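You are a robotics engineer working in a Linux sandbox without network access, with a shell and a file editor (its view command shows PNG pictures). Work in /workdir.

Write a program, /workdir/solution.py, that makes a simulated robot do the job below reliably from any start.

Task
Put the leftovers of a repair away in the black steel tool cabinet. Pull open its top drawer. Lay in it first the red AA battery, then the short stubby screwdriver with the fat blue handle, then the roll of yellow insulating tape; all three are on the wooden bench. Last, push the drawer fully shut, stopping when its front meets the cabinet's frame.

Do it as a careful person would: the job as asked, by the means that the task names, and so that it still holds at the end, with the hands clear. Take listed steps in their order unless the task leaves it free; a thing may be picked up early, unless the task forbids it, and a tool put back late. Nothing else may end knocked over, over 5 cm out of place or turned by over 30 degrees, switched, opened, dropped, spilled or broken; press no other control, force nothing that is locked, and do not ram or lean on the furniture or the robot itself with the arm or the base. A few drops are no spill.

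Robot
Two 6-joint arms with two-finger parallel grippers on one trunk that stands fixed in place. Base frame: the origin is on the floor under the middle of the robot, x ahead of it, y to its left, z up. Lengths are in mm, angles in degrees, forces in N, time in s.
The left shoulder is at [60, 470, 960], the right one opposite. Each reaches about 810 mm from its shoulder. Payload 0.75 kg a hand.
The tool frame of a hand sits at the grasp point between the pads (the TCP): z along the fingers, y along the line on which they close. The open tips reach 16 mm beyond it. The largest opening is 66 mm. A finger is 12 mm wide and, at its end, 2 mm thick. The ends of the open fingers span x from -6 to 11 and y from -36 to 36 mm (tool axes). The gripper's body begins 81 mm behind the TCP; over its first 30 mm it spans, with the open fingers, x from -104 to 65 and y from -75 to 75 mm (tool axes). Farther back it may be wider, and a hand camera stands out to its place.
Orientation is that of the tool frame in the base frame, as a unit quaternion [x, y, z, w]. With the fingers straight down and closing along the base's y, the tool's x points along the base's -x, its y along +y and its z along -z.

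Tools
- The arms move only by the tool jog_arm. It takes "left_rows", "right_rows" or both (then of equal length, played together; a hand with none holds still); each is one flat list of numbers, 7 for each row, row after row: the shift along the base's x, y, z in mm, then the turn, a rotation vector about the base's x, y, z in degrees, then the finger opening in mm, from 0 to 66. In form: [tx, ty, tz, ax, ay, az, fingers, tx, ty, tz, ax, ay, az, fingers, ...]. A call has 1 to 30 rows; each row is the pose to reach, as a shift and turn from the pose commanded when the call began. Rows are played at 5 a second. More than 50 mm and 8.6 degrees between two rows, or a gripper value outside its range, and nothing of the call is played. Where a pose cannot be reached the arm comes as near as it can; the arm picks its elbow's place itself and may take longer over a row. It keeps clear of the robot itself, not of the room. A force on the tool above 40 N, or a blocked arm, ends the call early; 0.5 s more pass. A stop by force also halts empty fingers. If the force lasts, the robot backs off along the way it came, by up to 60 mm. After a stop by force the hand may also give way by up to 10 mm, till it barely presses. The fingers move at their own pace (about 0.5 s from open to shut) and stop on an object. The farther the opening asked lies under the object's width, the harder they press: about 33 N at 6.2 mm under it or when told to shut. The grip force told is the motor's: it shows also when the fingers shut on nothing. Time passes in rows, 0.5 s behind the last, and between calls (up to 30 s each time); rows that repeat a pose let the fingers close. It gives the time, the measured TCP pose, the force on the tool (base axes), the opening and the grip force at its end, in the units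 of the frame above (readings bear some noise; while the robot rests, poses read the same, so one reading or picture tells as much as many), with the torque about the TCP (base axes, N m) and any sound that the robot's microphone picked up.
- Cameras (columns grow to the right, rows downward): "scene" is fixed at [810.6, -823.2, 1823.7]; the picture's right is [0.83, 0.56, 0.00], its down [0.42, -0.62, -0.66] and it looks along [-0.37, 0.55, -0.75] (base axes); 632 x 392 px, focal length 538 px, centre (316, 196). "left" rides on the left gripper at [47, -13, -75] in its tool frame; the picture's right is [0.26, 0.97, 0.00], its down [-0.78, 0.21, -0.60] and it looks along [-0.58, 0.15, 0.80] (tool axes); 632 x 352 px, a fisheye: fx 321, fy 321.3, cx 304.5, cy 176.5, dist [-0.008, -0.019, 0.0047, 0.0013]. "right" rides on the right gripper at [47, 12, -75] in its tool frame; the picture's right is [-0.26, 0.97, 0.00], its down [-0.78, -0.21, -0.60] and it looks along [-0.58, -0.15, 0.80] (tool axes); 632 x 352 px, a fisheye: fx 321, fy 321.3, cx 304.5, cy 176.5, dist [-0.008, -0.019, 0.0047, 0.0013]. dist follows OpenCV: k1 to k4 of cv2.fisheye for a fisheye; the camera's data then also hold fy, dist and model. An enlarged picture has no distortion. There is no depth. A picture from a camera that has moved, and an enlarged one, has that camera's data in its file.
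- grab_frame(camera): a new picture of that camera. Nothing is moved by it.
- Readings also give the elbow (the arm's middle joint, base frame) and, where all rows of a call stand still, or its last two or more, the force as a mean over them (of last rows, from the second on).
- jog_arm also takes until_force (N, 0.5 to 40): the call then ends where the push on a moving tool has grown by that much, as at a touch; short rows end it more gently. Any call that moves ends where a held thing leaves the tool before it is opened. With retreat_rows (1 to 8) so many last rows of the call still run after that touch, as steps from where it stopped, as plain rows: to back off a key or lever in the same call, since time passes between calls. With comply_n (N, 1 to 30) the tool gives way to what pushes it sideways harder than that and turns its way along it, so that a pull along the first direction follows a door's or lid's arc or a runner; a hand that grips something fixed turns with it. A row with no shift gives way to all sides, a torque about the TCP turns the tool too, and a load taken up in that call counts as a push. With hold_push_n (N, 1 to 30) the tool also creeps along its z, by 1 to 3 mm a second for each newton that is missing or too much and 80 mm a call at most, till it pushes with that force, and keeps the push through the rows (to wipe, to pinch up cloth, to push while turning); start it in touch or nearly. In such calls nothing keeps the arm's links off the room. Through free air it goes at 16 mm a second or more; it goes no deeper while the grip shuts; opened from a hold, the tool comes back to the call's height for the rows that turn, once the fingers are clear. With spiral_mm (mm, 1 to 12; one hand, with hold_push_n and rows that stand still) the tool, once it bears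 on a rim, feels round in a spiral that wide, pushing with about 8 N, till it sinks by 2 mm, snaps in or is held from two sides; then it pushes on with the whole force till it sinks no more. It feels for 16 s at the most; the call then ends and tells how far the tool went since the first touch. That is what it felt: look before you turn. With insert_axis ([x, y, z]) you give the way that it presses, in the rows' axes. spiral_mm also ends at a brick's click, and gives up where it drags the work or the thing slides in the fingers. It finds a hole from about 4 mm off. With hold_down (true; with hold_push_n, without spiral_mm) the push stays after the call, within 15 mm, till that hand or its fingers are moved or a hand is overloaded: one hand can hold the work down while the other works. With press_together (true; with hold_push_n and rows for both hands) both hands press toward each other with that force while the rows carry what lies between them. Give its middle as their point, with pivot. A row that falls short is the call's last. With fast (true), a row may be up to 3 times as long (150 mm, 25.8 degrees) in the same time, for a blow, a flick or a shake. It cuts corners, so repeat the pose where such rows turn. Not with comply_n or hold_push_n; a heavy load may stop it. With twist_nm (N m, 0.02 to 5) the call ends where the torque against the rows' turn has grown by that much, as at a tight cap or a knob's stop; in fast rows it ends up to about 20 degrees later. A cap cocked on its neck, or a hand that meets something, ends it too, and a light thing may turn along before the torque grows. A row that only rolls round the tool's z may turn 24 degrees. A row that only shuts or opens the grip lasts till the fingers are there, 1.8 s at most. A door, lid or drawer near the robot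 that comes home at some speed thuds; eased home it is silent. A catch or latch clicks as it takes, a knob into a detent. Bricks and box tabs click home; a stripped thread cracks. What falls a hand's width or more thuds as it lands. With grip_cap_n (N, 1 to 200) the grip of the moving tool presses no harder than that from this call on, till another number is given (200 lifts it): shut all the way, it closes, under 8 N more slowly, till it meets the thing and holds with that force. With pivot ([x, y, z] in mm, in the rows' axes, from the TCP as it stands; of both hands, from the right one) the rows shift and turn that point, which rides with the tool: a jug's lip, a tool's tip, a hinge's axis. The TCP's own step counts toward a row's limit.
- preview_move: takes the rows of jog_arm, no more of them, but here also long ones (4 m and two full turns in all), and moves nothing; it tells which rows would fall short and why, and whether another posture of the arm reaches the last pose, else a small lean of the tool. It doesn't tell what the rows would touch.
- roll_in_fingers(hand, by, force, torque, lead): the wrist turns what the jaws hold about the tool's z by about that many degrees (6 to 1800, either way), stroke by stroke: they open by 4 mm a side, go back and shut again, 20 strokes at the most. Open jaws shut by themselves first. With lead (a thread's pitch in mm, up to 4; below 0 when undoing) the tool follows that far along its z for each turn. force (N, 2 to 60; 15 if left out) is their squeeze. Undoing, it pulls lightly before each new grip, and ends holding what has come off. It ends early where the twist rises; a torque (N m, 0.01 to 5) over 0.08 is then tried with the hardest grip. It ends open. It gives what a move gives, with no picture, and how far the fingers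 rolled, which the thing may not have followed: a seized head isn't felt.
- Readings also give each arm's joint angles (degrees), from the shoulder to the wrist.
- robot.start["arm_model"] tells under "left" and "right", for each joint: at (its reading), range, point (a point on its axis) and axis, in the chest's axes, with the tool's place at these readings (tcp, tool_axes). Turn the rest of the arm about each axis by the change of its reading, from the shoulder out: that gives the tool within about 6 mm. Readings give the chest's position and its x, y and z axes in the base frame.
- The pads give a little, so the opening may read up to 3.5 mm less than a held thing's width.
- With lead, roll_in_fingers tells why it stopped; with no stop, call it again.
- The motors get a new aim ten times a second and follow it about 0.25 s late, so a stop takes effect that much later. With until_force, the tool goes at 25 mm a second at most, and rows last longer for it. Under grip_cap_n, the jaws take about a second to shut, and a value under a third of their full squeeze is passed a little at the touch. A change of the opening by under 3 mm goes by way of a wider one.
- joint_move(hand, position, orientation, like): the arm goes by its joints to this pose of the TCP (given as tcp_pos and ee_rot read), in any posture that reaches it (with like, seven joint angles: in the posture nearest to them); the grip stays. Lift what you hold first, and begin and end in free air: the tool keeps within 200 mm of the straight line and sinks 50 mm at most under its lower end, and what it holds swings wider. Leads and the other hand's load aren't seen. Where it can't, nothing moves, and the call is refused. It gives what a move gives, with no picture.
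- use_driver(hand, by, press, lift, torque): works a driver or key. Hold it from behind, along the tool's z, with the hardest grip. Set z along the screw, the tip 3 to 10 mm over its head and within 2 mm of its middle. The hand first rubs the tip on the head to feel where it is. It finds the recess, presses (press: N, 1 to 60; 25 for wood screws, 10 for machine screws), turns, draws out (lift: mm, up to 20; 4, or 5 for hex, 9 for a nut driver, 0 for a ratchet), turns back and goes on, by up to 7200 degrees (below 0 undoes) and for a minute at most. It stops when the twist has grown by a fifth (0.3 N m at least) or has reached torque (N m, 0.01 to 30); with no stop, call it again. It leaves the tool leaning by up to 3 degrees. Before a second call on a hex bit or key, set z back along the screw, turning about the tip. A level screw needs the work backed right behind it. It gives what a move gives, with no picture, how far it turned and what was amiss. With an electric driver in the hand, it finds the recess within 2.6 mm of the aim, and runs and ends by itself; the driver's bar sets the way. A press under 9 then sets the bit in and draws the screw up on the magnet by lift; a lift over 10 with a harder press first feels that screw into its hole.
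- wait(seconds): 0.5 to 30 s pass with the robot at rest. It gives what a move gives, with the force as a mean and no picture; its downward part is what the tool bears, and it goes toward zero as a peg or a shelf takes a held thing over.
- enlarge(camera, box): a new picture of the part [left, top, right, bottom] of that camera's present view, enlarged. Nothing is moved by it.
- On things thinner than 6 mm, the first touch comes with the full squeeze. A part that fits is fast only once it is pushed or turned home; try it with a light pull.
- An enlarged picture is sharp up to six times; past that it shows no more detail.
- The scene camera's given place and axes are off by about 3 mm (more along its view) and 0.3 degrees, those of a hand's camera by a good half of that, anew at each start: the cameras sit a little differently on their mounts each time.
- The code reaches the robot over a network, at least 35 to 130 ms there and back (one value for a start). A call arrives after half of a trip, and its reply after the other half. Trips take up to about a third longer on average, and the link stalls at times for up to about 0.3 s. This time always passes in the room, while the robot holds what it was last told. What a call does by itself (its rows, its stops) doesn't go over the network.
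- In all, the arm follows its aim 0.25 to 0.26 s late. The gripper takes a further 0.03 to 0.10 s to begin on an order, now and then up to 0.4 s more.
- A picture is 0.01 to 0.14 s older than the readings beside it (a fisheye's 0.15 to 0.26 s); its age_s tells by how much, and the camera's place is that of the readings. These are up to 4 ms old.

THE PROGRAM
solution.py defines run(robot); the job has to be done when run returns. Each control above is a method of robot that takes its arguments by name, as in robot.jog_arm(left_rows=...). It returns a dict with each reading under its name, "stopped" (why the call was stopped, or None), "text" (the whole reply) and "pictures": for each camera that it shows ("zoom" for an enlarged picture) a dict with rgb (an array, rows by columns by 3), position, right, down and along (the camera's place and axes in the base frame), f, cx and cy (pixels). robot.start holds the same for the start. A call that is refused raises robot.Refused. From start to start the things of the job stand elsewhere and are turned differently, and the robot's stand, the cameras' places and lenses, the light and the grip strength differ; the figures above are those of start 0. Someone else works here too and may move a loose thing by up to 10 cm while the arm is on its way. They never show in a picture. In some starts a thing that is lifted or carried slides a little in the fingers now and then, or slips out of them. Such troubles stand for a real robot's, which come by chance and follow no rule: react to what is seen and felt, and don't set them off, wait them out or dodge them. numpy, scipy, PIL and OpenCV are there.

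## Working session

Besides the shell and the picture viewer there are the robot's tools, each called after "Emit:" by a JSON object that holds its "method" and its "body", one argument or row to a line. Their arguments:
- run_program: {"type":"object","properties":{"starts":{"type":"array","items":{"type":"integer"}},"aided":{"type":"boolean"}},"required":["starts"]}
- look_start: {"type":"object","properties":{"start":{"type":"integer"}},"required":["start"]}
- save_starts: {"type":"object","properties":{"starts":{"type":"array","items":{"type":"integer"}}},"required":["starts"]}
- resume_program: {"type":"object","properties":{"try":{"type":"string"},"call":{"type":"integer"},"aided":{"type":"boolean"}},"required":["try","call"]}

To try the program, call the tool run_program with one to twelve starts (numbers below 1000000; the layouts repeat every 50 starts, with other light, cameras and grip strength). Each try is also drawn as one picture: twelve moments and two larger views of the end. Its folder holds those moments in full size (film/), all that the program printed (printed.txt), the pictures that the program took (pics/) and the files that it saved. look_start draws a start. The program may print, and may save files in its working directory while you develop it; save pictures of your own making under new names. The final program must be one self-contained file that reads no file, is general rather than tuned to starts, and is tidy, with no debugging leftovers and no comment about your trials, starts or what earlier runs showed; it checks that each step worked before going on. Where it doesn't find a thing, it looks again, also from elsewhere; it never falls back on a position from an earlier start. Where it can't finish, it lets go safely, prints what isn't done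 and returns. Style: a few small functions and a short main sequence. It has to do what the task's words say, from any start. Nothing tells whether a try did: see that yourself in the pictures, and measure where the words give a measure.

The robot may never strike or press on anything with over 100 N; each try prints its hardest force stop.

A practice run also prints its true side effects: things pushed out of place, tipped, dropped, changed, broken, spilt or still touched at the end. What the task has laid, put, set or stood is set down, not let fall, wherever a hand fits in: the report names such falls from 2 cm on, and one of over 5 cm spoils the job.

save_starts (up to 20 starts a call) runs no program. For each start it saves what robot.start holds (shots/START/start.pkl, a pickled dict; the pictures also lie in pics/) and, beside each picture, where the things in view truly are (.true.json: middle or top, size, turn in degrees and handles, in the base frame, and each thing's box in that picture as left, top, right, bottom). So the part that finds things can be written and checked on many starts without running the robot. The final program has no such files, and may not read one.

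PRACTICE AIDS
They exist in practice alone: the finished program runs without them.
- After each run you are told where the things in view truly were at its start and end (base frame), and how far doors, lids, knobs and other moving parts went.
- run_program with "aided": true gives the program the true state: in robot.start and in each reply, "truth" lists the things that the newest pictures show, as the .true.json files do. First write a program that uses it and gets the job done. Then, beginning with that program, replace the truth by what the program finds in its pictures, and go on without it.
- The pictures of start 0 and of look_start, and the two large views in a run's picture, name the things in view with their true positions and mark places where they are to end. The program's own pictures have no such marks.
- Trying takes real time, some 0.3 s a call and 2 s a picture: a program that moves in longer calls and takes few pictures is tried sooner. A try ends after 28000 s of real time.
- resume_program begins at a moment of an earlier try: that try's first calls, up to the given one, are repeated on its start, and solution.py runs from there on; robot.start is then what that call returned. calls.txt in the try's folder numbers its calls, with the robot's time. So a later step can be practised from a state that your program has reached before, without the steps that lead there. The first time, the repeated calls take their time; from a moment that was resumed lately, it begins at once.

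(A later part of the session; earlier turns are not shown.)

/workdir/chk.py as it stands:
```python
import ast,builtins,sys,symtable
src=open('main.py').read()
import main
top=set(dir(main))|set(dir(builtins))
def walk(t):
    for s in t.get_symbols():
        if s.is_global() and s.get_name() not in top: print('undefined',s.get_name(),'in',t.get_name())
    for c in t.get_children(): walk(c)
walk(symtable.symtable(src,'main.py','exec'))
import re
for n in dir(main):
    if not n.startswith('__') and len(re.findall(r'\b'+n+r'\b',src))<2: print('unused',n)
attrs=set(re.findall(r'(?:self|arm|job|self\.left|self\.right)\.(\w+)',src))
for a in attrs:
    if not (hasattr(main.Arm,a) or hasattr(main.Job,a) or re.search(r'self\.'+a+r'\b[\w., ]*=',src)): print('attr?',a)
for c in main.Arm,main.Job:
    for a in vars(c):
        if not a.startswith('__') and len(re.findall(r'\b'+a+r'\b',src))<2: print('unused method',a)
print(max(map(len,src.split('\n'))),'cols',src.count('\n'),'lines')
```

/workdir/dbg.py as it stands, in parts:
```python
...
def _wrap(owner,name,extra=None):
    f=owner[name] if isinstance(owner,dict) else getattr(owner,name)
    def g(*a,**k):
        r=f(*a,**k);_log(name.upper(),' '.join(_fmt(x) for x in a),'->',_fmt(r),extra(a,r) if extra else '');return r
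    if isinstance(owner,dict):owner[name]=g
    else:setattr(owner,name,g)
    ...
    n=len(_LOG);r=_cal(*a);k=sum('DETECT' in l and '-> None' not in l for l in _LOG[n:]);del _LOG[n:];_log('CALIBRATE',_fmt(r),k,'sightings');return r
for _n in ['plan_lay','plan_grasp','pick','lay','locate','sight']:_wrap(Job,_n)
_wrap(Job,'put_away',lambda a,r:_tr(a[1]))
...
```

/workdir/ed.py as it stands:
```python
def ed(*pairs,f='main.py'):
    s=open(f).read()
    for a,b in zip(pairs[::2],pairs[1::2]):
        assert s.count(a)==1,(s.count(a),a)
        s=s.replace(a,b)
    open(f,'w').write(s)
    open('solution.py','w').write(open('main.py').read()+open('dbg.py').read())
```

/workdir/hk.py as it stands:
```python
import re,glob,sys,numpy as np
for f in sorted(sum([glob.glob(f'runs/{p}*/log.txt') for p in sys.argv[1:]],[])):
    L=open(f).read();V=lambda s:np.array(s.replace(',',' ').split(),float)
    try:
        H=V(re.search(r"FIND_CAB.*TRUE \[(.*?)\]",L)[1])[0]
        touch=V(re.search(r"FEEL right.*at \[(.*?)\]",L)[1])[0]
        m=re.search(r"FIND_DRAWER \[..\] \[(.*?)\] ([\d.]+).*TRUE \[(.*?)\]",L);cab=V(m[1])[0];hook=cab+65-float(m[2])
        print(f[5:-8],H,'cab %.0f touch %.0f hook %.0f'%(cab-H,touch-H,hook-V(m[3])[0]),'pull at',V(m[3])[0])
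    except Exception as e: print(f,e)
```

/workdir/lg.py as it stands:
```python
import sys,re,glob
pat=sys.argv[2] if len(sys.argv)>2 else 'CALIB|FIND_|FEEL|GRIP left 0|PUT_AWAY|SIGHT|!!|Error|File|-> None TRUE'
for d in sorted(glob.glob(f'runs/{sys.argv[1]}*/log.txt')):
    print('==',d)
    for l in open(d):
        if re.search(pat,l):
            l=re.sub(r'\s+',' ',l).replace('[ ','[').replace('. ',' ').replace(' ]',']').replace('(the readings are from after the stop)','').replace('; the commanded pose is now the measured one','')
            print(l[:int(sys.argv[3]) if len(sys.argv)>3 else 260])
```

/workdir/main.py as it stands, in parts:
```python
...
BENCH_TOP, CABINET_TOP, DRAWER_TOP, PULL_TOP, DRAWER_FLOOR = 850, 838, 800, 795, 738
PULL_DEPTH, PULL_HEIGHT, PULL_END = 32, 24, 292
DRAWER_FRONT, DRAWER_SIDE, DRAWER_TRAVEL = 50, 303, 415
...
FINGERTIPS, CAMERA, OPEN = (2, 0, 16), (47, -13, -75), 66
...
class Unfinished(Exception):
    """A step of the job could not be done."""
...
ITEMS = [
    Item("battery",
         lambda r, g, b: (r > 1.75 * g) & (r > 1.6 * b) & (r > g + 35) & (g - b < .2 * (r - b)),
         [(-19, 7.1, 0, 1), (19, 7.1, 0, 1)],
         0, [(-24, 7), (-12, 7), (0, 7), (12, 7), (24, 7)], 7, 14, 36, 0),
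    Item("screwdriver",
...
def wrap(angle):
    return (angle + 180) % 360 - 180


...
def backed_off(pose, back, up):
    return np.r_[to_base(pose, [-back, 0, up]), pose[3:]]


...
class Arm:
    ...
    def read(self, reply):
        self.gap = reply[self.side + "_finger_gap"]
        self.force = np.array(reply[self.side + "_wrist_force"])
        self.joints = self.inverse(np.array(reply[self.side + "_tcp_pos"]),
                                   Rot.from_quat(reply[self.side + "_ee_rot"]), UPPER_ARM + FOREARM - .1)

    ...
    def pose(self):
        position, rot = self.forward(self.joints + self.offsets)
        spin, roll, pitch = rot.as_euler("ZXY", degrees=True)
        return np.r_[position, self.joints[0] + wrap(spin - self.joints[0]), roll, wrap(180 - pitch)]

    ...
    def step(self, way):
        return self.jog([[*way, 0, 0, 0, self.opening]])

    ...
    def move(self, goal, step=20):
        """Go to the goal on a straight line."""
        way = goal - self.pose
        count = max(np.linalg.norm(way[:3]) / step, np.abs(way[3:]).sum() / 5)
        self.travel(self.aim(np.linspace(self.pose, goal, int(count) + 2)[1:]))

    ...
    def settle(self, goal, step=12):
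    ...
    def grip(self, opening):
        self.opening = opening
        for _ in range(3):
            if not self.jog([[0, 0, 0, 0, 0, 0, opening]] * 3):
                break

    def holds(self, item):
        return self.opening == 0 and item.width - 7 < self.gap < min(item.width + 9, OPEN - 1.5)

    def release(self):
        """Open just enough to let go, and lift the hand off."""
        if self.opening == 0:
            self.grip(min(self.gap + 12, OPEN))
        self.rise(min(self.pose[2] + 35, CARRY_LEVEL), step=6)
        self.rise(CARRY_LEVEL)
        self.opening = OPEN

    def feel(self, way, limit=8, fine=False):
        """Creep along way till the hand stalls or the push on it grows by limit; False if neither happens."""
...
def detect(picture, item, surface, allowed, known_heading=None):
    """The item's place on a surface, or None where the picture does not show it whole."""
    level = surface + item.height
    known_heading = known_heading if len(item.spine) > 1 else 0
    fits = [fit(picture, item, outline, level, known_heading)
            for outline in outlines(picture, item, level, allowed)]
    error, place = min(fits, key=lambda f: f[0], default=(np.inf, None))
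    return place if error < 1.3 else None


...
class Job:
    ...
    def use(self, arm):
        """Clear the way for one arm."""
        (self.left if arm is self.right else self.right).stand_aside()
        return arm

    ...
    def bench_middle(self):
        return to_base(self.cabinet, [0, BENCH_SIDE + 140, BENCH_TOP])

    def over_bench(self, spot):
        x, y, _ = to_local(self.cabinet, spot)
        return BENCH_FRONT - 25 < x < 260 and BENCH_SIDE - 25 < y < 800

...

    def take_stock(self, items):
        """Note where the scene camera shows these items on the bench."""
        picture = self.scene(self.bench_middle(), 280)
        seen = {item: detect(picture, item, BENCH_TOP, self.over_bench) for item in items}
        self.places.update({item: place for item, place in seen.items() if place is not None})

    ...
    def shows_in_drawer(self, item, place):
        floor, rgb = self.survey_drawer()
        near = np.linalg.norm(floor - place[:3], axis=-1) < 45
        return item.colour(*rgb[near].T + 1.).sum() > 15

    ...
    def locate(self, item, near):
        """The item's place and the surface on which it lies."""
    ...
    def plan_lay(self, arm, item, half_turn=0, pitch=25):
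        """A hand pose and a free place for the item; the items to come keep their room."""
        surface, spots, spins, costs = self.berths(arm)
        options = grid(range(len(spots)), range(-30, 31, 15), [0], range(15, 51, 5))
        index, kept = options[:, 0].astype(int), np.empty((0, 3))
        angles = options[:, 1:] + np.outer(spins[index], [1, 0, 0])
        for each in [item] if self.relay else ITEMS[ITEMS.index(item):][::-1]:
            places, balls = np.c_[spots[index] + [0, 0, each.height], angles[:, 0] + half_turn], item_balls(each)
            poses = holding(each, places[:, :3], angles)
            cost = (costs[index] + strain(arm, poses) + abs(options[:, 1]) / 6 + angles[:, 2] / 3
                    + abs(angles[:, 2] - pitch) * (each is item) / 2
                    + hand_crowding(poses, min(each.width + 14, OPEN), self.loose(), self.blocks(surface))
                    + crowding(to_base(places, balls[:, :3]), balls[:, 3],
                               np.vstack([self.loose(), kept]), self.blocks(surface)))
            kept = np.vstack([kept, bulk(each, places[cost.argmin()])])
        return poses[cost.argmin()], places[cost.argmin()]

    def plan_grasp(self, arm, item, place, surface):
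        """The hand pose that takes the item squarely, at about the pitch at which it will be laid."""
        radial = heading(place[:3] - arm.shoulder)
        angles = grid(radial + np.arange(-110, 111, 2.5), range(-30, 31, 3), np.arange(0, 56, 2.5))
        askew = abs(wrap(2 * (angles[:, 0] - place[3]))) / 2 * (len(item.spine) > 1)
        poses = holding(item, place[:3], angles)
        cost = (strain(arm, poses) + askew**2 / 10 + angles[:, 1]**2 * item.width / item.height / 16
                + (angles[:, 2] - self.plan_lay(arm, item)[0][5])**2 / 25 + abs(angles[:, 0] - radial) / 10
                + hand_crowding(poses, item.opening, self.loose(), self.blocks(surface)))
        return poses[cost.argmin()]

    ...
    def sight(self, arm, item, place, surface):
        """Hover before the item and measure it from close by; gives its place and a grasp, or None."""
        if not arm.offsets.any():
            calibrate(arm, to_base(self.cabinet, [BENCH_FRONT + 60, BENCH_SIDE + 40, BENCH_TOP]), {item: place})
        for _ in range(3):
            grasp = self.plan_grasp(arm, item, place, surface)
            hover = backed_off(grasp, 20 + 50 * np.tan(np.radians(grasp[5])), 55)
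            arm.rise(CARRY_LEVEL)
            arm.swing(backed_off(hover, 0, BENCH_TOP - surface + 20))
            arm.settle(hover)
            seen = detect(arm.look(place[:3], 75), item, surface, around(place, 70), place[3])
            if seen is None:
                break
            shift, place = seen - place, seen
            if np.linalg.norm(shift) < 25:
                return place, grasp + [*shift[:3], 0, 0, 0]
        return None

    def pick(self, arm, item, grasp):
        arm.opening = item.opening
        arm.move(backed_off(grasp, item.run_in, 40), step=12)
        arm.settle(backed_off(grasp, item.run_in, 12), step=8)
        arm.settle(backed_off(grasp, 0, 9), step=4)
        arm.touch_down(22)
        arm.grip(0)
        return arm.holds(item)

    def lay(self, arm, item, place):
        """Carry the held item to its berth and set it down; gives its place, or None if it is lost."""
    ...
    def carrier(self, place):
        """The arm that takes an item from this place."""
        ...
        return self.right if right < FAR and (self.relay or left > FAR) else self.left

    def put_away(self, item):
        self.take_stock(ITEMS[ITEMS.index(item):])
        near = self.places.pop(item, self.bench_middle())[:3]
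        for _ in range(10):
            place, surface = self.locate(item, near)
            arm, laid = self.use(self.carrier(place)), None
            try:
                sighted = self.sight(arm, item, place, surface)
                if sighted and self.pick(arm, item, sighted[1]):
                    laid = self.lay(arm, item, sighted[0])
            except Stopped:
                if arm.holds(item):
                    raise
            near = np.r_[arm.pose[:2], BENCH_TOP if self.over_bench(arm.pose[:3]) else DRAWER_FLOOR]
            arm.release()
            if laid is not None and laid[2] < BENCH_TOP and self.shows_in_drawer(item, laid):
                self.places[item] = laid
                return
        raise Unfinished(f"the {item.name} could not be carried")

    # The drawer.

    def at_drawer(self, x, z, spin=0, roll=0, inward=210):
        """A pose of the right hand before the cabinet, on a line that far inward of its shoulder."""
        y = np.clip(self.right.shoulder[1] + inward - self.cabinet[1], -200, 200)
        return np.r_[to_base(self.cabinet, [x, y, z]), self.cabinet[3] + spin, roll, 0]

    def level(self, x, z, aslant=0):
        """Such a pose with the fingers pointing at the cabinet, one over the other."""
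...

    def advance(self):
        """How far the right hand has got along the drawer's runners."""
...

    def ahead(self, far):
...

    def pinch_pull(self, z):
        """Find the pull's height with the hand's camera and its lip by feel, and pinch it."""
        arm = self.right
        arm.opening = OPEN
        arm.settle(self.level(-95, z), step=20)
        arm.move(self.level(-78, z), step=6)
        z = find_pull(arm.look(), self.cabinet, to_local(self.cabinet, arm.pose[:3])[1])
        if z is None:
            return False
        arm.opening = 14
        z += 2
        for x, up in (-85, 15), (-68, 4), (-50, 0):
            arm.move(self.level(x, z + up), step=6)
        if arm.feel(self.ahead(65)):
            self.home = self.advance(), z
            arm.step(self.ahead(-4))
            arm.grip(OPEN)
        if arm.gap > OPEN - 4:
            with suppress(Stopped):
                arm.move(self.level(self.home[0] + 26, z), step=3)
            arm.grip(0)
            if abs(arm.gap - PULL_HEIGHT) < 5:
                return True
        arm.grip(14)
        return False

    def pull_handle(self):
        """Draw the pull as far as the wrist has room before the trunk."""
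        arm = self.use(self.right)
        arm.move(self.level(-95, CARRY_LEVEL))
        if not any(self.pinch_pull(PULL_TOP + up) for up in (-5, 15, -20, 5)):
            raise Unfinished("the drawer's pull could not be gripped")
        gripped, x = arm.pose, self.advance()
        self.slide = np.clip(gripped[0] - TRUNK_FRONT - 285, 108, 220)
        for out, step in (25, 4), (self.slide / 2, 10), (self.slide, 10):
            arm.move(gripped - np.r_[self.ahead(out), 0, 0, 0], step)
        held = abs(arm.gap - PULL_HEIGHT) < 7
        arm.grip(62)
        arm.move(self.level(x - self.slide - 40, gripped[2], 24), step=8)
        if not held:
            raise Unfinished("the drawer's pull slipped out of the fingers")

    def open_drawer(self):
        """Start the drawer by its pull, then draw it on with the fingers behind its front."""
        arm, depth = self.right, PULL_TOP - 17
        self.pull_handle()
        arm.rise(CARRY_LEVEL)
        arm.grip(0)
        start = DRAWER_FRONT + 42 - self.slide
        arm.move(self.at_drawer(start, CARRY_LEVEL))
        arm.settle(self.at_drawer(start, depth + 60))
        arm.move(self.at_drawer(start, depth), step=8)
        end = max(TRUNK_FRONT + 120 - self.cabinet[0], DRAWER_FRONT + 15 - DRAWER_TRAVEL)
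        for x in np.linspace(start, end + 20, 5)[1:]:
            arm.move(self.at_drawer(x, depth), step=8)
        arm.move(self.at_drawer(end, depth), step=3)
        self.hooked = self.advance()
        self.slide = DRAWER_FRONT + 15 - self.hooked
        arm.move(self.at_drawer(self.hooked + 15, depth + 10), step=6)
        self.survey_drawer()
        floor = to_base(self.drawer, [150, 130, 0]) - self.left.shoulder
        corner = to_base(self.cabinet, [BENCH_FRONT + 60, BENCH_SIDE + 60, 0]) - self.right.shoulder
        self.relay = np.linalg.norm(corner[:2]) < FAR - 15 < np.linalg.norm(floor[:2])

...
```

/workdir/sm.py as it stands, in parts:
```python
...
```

```bash
cd /workdir && python3 - <<'EOF'
from ed import ed
s=open('main.py').read()
def between(a,b): i=s.index(a); return s[i:s.index(b,i)]
ed("return place if error < 1.3 else None","return place if error < 1.1 + item.width / 60 else None",
between("        arm.opening = 14\n        z += 2","    def pull_handle"),
'''        arm.opening = 14
        with suppress(Stopped):
            for x, up in (-95, 17), (-78, 6), (-60, 2):
                arm.move(self.level(x, z + up), step=5)
        if arm.feel(self.ahead(80)):
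            self.home = self.advance(), z + 4
            arm.step(self.ahead(-4))
            arm.grip(OPEN)
        if arm.gap > OPEN - 4:
            with suppress(Stopped):
                arm.move(self.level(self.home[0] + 26, z + 2), step=3)
            arm.grip(0)
            if abs(arm.gap - PULL_HEIGHT) < 7:
                return True
        arm.grip(14)
        arm.move(self.level(-95, arm.pose[2]), step=6)
        return False

''',
"start = DRAWER_FRONT + 42 - self.slide","start = DRAWER_FRONT + 47 + self.home[0] / 2 - self.slide",
'''        arm.settle(backed_off(grasp, item.run_in, 12), step=8)
''','''        for up in 26, 14:
            arm.move(backed_off(grasp, item.run_in, up), step=6)
            if arm.force[2] > 14:
                return False
        arm.settle(backed_off(grasp, item.run_in, 12), step=8)
''',
'''        """The hand pose that takes the item squarely, at about the pitch at which it will be laid."""''',
'''        """The hand pose that takes the item squarely, at about the pitch at which it will be laid, or None."""''',
'''        return poses[cost.argmin()]

''','''        return poses[cost.argmin()] if surface == BENCH_TOP or cost.min() < 150 else None

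''',
'''            hover = backed_off(grasp, 20 +''','''            if grasp is None:
                break
            hover = backed_off(grasp, 20 +''',
between("    def put_away(","    # The drawer."),
'''    def carry(self, arm, item, place, surface):
        """One attempt to take the item to its berth; gives its new place, or None."""
        with suppress(Stopped):
            sighted = self.sight(arm, item, place, surface)
            if sighted:
                self.pick(arm, item, sighted[1])
        for _ in range(3):
            with suppress(Stopped):
                return self.lay(arm, item, sighted[0]) if arm.holds(item) else None
            arm.grip(0)
        raise Unfinished(f"the {item.name} could not be set down")

    def put_away(self, item):
        self.take_stock(ITEMS[ITEMS.index(item):])
        near, in_drawer = self.places.pop(item, self.bench_middle())[:3], 0
        for _ in range(12):
            place, surface = self.locate(item, near)
            in_drawer += surface == DRAWER_FLOOR
            if in_drawer > 3:
                print(f"The {item.name} lies in the drawer where it came to rest; it could not be laid anew.")
                break
            arm = self.use(self.carrier(place))
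            laid = self.carry(arm, item, place, surface)
            near = place[:3] if arm.opening else np.r_[arm.pose[:2], self.surface_under(arm.pose[:3])]
            arm.release()
            if laid is not None and laid[2] < BENCH_TOP and self.shows_in_drawer(item, place := laid):
                break
        else:
            raise Unfinished(f"the {item.name} could not be carried")
        self.places[item] = place

''',
'''    def take_stock(''','''    def surface_under(self, spot):
        return BENCH_TOP if self.over_bench(spot) else DRAWER_FLOOR

    def take_stock(''')
EOF
python3 chk.py; grep -n "def pick" -A32 main.py
```

```text
unused run
123 cols 968 lines
774:    def pick(self, arm, item, grasp):
775-        arm.opening = item.opening
776-        arm.move(backed_off(grasp, item.run_in, 40), step=12)
777-        for up in 26, 14:
778-            arm.move(backed_off(grasp, item.run_in, up), step=6)
779-            if arm.force[2] > 14:
780-                return False
781-        arm.settle(backed_off(grasp, item.run_in, 12), step=8)
782-        arm.settle(backed_off(grasp, 0, 9), step=4)
783-        arm.touch_down(22)
784-        arm.grip(0)
785-        return arm.holds(item)
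786-
787-    def lay(self, arm, item, place):
788-        """Carry the held item to its berth and set it down; gives its place, or None if it is lost."""
789-        pose, place = self.plan_lay(arm, item, 180 * (abs(wrap(arm.pose[3] - place[3])) > 90), arm.pose[5])
790-        legs = [lambda: arm.rise(CARRY_LEVEL, step=10),
791-                lambda: arm.swing(backed_off(pose, 12, CARRY_LEVEL - pose[2])),
792-                lambda: arm.settle(backed_off(pose, 0, 50)),
793-                lambda: arm.move(backed_off(pose, 0, 12), step=6)]
794-        for leg in legs:
795-            leg()
796-            if not arm.holds(item):
797-                return None
798-        if not arm.touch_down(45):
799-            raise Unfinished(f"nothing was felt under the {item.name}")
800-        return place if arm.holds(item) else None
801-
802-    def carrier(self, place):
803-        """The arm that takes an item from this place."""
804-        left, right = (np.linalg.norm(place[:2] - arm.shoulder[:2]) for arm in (self.left, self.right))
805-        return self.right if right < FAR and (self.relay or left > FAR) else self.left
806-
```

```bash
cd /workdir && python3 - <<'EOF'
from ed import ed
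ed('''            if arm.force[2] > 14:
                return False
''','''            if arm.force[2] > 13 and arm.pose[2] > grasp[2] + up + 4:
                return
''',
'''    def pick(self, arm, item, grasp):
''','''    def pick(self, arm, item, grasp):
        """Lower the fingers round the item and shut them, unless they land on something."""
''',
'''        arm.grip(0)
        return arm.holds(item)

    def lay(self, arm, item, place):''','''        arm.grip(0)

    def lay(self, arm, item, taken_from, grasp):''',
"180 * (abs(wrap(arm.pose[3] - place[3])) > 90), arm.pose[5])","180 * (abs(wrap(grasp[3] - taken_from[3])) > 90), grasp[5])",
"self.lay(arm, item, sighted[0])","self.lay(arm, item, *sighted)")
ed("['plan_lay','plan_grasp','pick','lay','locate','sight']:_wrap(Job,_n)","['plan_lay','plan_grasp','lay','locate','sight']:_wrap(Job,_n)\n_wrap(Job,'pick',lambda a,r:a[1].holds(a[2]))",f='dbg.py')
EOF
python3 chk.py
```

```text
unused run
123 cols 968 lines
```

Emit:
{"method": "run_program", "body": {
  "starts": [6,7,8,9,12,14],
  "aided": true
}}

```text
start 6: the program ran to its end; ended at 526 s after 359 calls; force stops 0; side effects: none; picture: runs/020_start6/film.png
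truly, at the start (base frame, mm): top drawer cabinet drawer middle [837.0, -165.0, 751.0], slid to 0.0 (shut 0.0, open 435.0); aa battery middle [542.0, 337.0, 857.0], turned 75.0 degrees; stubby screwdriver middle [561.0, 231.0, 866.0], turned 174.0 degrees; insulating tape middle [675.0, 339.0, 859.0], turned 170.0 degrees
truly, at the end (base frame, mm): top drawer cabinet drawer middle [837.0, -165.0, 751.0], slid to -0.0 (shut 0.0, open 435.0); aa battery middle [846.0, -32.0, 745.0], turned 126.0 degrees; stubby screwdriver middle [785.0, -54.0, 754.0], turned 124.0 degrees; insulating tape middle [919.0, 50.0, 747.0], turned 139.0 degrees
truly, parts that move: top drawer cabinet drawer slides from 0 (shut) to 435 (open) mm: 0 at the start, 0 to 411.8 on the way, -0 at the end; solder sucker plunger slides from 0 (shut) to 36 (open) mm: -0 at the start, -0 to -0 on the way, -0 at the end; forceps arm turns from 0 (shut) to 32 (open) degrees: 0 at the start, 0 to 0 on the way, 0 at the end; tweezers leg turns from 0 (shut) to 4 (open) degrees: -0 at the start, -0 to -0 on the way, -0 at the end; tilt lock knob turns from 0 (shut) to 180 (open) degrees: 0 at the start, 0 to 0 on the way, 0 at the end; holder cradle turns from 0 (shut) to 40 (open) degrees: -0 at the start, -0 to -0 on the way, -0 at the end; second drawer cabinet drawer slides from 0 (shut) to 435 (open) mm: 0 at the start, 0 to 0 on the way, 0 at the end; third drawer cabinet drawer slides from 0 (shut) to 435 (open) mm: 0 at the start, 0 to 0 on the way, 0 at the end

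start 7: the program ran to its end; ended at 497 s after 348 calls; force stops 0; side effects: none; picture: runs/020_start7/film.png
truly, at the start (base frame, mm): top drawer cabinet drawer middle [787.0, -165.0, 751.0], slid to 0.0 (shut 0.0, open 435.0); aa battery middle [436.0, 396.0, 857.0], turned 95.0 degrees; stubby screwdriver middle [470.0, 260.0, 866.0], turned -28.0 degrees; insulating tape middle [629.0, 390.0, 859.0], turned -64.0 degrees
truly, at the end (base frame, mm): top drawer cabinet drawer middle [787.0, -165.0, 751.0], slid to -0.0 (shut 0.0, open 435.0); aa battery middle [795.0, -28.0, 745.0], turned 127.0 degrees; stubby screwdriver middle [761.0, -90.0, 754.0], turned -58.0 degrees; insulating tape middle [866.0, 48.0, 747.0], turned -98.0 degrees; tweezers middle [741.0, 582.0, 853.0], turned -90.0 degrees; tweezers leg middle [746.0, 580.0, 853.0], turned to -0.0 degrees (shut 0.0, open 4.0)
truly, parts that move: top drawer cabinet drawer slides from 0 (shut) to 435 (open) mm: 0 at the start, 0 to 357.8 on the way, -0 at the end; solder sucker plunger slides from 0 (shut) to 36 (open) mm: -0 at the start, -0 to -0 on the way, -0 at the end; solder sucker release button slides from 0 (shut) to 2 (open) mm: -0 at the start, -0 to -0 on the way, -0 at the end; tweezers leg turns from 0 (shut) to 4 (open) degrees: -0 at the start, -0 to -0 on the way, -0 at the end; forceps arm turns from 0 (shut) to 32 (open) degrees: 0 at the start, 0 to 0 on the way, 0 at the end; holder cradle turns from 0 (shut) to 40 (open) degrees: -0 at the start, -0 to -0 on the way, -0 at the end; tilt lock knob turns from 0 (shut) to 180 (open) degrees: 0 at the start, 0 to 0 on the way, 0 at the end; second drawer cabinet drawer slides from 0 (shut) to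 435 (open) mm: 0 at the start, 0 to 0 on the way, 0 at the end

start 8: the program ran to its end; ended at 488 s after 343 calls; force stops 0; side effects: none; picture: runs/020_start8/film.png
truly, at the start (base frame, mm): top drawer cabinet drawer middle [787.0, -215.0, 751.0], slid to 0.0 (shut 0.0, open 435.0); aa battery middle [444.0, 185.0, 857.0], turned -177.0 degrees; stubby screwdriver middle [635.0, 179.0, 866.0], turned 146.0 degrees; insulating tape middle [633.0, 362.0, 859.0], turned 151.0 degrees; solder sucker plunger middle [748.0, 201.0, 865.0], slid to -0.0 (shut 0.0, open 36.0)
truly, at the end (base frame, mm): top drawer cabinet drawer middle [787.0, -215.0, 751.0], slid to -0.0 (shut 0.0, open 435.0); aa battery middle [793.0, -83.0, 745.0], turned 123.0 degrees; stubby screwdriver middle [730.0, -92.0, 754.0], turned 111.0 degrees; insulating tape middle [868.0, -4.0, 747.0], turned 114.0 degrees; tweezers middle [741.0, 532.0, 853.0], turned -90.0 degrees; tweezers leg middle [746.0, 530.0, 853.0], turned to -0.0 degrees (shut 0.0, open 4.0)
truly, parts that move: top drawer cabinet drawer slides from 0 (shut) to 435 (open) mm: 0 at the start, 0 to 360.9 on the way, -0 at the end; solder sucker plunger slides from 0 (shut) to 36 (open) mm: -0 at the start, -0 to -0 on the way, -0 at the end; tweezers leg turns from 0 (shut) to 4 (open) degrees: -0 at the start, -0 to -0 on the way, -0 at the end; solder sucker release button slides from 0 (shut) to 2 (open) mm: -0 at the start, -0 to -0 on the way, -0 at the end; forceps arm turns from 0 (shut) to 32 (open) degrees: 0 at the start, 0 to 0 on the way, 0 at the end; tilt lock knob turns from 0 (shut) to 180 (open) degrees: 0 at the start, 0 to 0 on the way, 0 at the end; holder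 cradle turns from 0 (shut) to 40 (open) degrees: -0 at the start, -0 to -0 on the way, -0 at the end; short holder jaw slides from 0 (shut) to 1 (open) mm: 0 at the start, 0 to 0 on the way, 0 at the end

start 9: the program ran to its end; ended at 575 s after 380 calls; force stops 1, the hardest at 40 N; side effects: none; picture: runs/020_start9/film.png
truly, at the start (base frame, mm): top drawer cabinet drawer middle [837.0, -265.0, 751.0], slid to 0.0 (shut 0.0, open 435.0); aa battery middle [463.0, 293.0, 857.0], turned 47.0 degrees; stubby screwdriver middle [564.0, 171.0, 866.0], turned 2.0 degrees; insulating tape middle [682.0, 142.0, 859.0], turned -145.0 degrees
truly, at the end (base frame, mm): top drawer cabinet drawer middle [837.0, -265.0, 751.0], slid to -0.0 (shut 0.0, open 435.0); aa battery middle [848.0, -110.0, 745.0], turned -56.0 degrees; stubby screwdriver middle [800.0, -159.0, 754.0], turned -69.0 degrees; insulating tape middle [923.0, -79.0, 747.0], turned -167.0 degrees
truly, parts that move: top drawer cabinet drawer slides from 0 (shut) to 435 (open) mm: 0 at the start, 0 to 412.8 on the way, -0 at the end; solder sucker plunger slides from 0 (shut) to 36 (open) mm: -0 at the start, -0 to -0 on the way, -0 at the end; solder sucker release button slides from 0 (shut) to 2 (open) mm: -0 at the start, -0 to -0 on the way, -0 at the end; forceps arm turns from 0 (shut) to 32 (open) degrees: 0 at the start, 0 to 0 on the way, 0 at the end; tweezers leg turns from 0 (shut) to 4 (open) degrees: -0 at the start, -0 to -0 on the way, -0 at the end; holder cradle turns from 0 (shut) to 40 (open) degrees: -0 at the start, -0 to -0 on the way, -0 at the end; second drawer cabinet drawer slides from 0 (shut) to 435 (open) mm: 0 at the start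, 0 to 0 on the way, 0 at the end; third drawer cabinet drawer slides from 0 (shut) to 435 (open) mm: 0 at the start, 0 to 0 on the way, 0 at the end

start 12: the program ran to its end; ended at 529 s after 358 calls; force stops 0; side effects: none; picture: runs/020_start12/film.png
truly, at the start (base frame, mm): top drawer cabinet drawer middle [787.0, -265.0, 751.0], slid to 0.0 (shut 0.0, open 435.0); aa battery middle [468.0, 227.0, 857.0], turned 56.0 degrees; stubby screwdriver middle [588.0, 250.0, 866.0], turned 145.0 degrees; insulating tape middle [715.0, 265.0, 859.0], turned 160.0 degrees; solder sucker plunger middle [748.0, 151.0, 865.0], slid to -0.0 (shut 0.0, open 36.0)
truly, at the end (base frame, mm): top drawer cabinet drawer middle [787.0, -265.0, 751.0], slid to -0.0 (shut 0.0, open 435.0); aa battery middle [856.0, -19.0, 745.0], turned -19.0 degrees; stubby screwdriver middle [833.0, -73.0, 754.0], turned 125.0 degrees; insulating tape middle [761.0, -140.0, 747.0], turned 117.0 degrees
truly, parts that move: top drawer cabinet drawer slides from 0 (shut) to 435 (open) mm: 0 at the start, 0 to 367 on the way, -0 at the end; solder sucker plunger slides from 0 (shut) to 36 (open) mm: -0 at the start, -0 to -0 on the way, -0 at the end; forceps arm turns from 0 (shut) to 32 (open) degrees: 0 at the start, 0 to 0 on the way, 0 at the end; tweezers leg turns from 0 (shut) to 4 (open) degrees: -0 at the start, -0 to -0 on the way, -0 at the end; tilt lock knob turns from 0 (shut) to 180 (open) degrees: 0 at the start, 0 to 0 on the way, 0 at the end; short jaw clamp screw turns from 0 (shut) to 63 (open) degrees: 1.5 at the start, 1.5 to 1.5 on the way, 1.5 at the end; holder cradle turns from 0 (shut) to 40 (open) degrees: -0 at the start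, -0 to -0 on the way, -0 at the end; second drawer cabinet drawer slides from 0 (shut) to 435 (open) mm: 0 at the start, 0 to 0 on the way, 0 at the end

start 14: the program ran to its end; ended at 791 s after 583 calls; force stops 1, the hardest at 40 N; side effects: none; picture: runs/020_start14/film.png
truly, at the start (base frame, mm): top drawer cabinet drawer middle [737.0, -315.0, 751.0], slid to 0.0 (shut 0.0, open 435.0); aa battery middle [475.0, 94.0, 857.0], turned -36.0 degrees; stubby screwdriver middle [553.0, 208.0, 866.0], turned -146.0 degrees; insulating tape middle [683.0, 168.0, 859.0], turned -9.0 degrees
truly, at the end (base frame, mm): top drawer cabinet drawer middle [737.0, -315.0, 751.0], slid to -0.0 (shut 0.0, open 435.0); stubby screwdriver middle [712.0, -204.0, 754.0], turned 41.0 degrees; insulating tape middle [745.0, -346.0, 747.0], turned -145.0 degrees; yellow front shell middle [684.0, -520.0, 846.0], turned -90.0 degrees; tweezers middle [691.0, 432.0, 853.0], turned -90.0 degrees; tweezers leg middle [696.0, 430.0, 853.0], turned to -0.0 degrees (shut 0.0, open 4.0)
truly, parts that move: top drawer cabinet drawer slides from 0 (shut) to 435 (open) mm: 0 at the start, 0 to 308.7 on the way, -0 at the end; solder sucker plunger slides from 0 (shut) to 36 (open) mm: -0 at the start, -0 to -0 on the way, -0 at the end; solder sucker release button slides from 0 (shut) to 2 (open) mm: -0 at the start, -0 to -0 on the way, -0 at the end; forceps arm turns from 0 (shut) to 32 (open) degrees: 0 at the start, 0 to 0 on the way, 0 at the end; carton flap turns from 0 (shut) to 120 (open) degrees: -0 at the start, -0 to -0 on the way, -0 at the end; tilt lock knob turns from 0 (shut) to 180 (open) degrees: 0 at the start, 0 to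 0 on the way, 0 at the end; tweezers leg turns from 0 (shut) to 4 (open) degrees: -0 at the start, -0 to -0 on the way, -0 at the end; holder cradle turns from 0 (shut) to 40 (open) degrees: -0 at the start, -0 to -0 on the way, -0 at the end
```

```bash
cd /workdir; python3 sm.py 020; python3 hk.py 020; python3 lg.py 020 'PUT_AWAY' 120
```

```text
020_start12 | sights 3 none 0 | picks 3 fail 0 | lays 3 lost 0 | shows-not 0 | stops 0 | heard ['click'] | gaps ['25.8', '12.9', '34.0', '60.8'] 
020_start14 | sights 8 none 0 | picks 8 fail 2 | lays 6 lost 0 | shows-not 0 | stops 1 | heard ['click'] | gaps ['25.4', '13.5', '13.3', '33.5', '33.5', '58.8', '59.3'] 
020_start6 | sights 3 none 0 | picks 3 fail 0 | lays 3 lost 0 | shows-not 0 | stops 0 | heard ['click'] | gaps ['25.5', '13.1', '33.8', '61.0'] 
020_start7 | sights 3 none 0 | picks 3 fail 0 | lays 3 lost 0 | shows-not 0 | stops 0 | heard ['click'] | gaps ['23.9', '13.1', '34.4', '60.6'] 
020_start8 | sights 3 none 0 | picks 3 fail 0 | lays 3 lost 0 | shows-not 0 | stops 0 | heard ['click'] | gaps ['24.6', '13.1', '34.3', '59.2'] 
     [87 110s] jog r 3 [0. 0. 0.] -> [ 459.6 -170.6 784.3] F [ 2 2 -3] gap 61.9 q [ 119 -143 73 83] !! ["right hand out of reach, approached as far as the arm can: row 1 (row 1: the arm can't take that pose from this posture; short by 0.0 mm and 3.0 degrees)"]
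020_start9 | sights 4 none 0 | picks 4 fail 1 | lays 3 lost 0 | shows-not 0 | stops 1 | heard ['click'] | gaps ['25.9', '13.2', '34.3', '60.7'] 
020_start12 594.0 cab 4 touch -7 hook 67 pull at 227.0
020_start14 544.0 cab -8 touch -26 hook 65 pull at 235.0
020_start6 644.0 cab 2 touch -14 hook 65 pull at 232.0
020_start7 594.0 cab -1 touch -27 hook 62 pull at 236.0
020_start8 594.0 cab -6 touch -25 hook 64 pull at 234.0
020_start9 644.0 cab 2 touch -19 hook 66 pull at 231.0
== runs/020_start12/log.txt
[185 270s] PUT_AWAY  battery -> None TRUE [487.0, -21.0, 745.0] -19.0 tilt 39 
[254 369s] PUT_AWAY  screwdriver -> None TRUE [481.0, -94.0, 753.0] 125.0 tilt 0 
[314 444s] PUT_AWAY  tape -> None TRUE [394.0, -140.0, 747.0] 117.0 tilt 0 
== runs/020_start14/log.txt
[309 422s] PUT_AWAY  battery -> None TRUE [451.0, -236.0, 745.0] -150.0 tilt 29 
[424 565s] PUT_AWAY  screwdriver -> None TRUE [383.0, -221.0, 753.0] 41.0 tilt 0 
[538 707s] PUT_AWAY  tape -> None TRUE [435.0, -346.0, 747.0] -145.0 tilt 0 
== runs/020_start6/log.txt
[185 273s] PUT_AWAY  battery -> None TRUE [432.0, -32.0, 745.0] 126.0 tilt 39 
[249 363s] PUT_AWAY  screwdriver -> None TRUE [388.0, -75.0, 753.0] 124.0 tilt 0 
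[316 443s] PUT_AWAY  tape -> None TRUE [507.0, 50.0, 747.0] 139.0 tilt 0 
== runs/020_start7/log.txt
[180 259s] PUT_AWAY  battery -> None TRUE [436.0, -27.0, 745.0] 127.0 tilt 39 
[241 341s] PUT_AWAY  screwdriver -> None TRUE [389.0, -68.0, 753.0] -58.0 tilt 0 
[305 416s] PUT_AWAY  tape -> None TRUE [507.0, 48.0, 747.0] -98.0 tilt 0 
== runs/020_start8/log.txt
[179 256s] PUT_AWAY  battery -> None TRUE [434.0, -82.0, 745.0] 123.0 tilt 13 
[234 333s] PUT_AWAY  screwdriver -> None TRUE [379.0, -117.0, 753.0] 111.0 tilt 0 
[298 406s] PUT_AWAY  tape -> None TRUE [506.0, -4.0, 747.0] 114.0 tilt 0 
== runs/020_start9/log.txt
[181 279s] PUT_AWAY  battery -> None TRUE [436.0, -109.0, 745.0] -56.0 tilt 39 
[273 413s] PUT_AWAY  screwdriver -> None TRUE [377.0, -134.0, 753.0] -69.0 tilt 0 
[335 488s] PUT_AWAY  tape -> None TRUE [509.0, -79.0, 747.0] -167.0 tilt 0 
```

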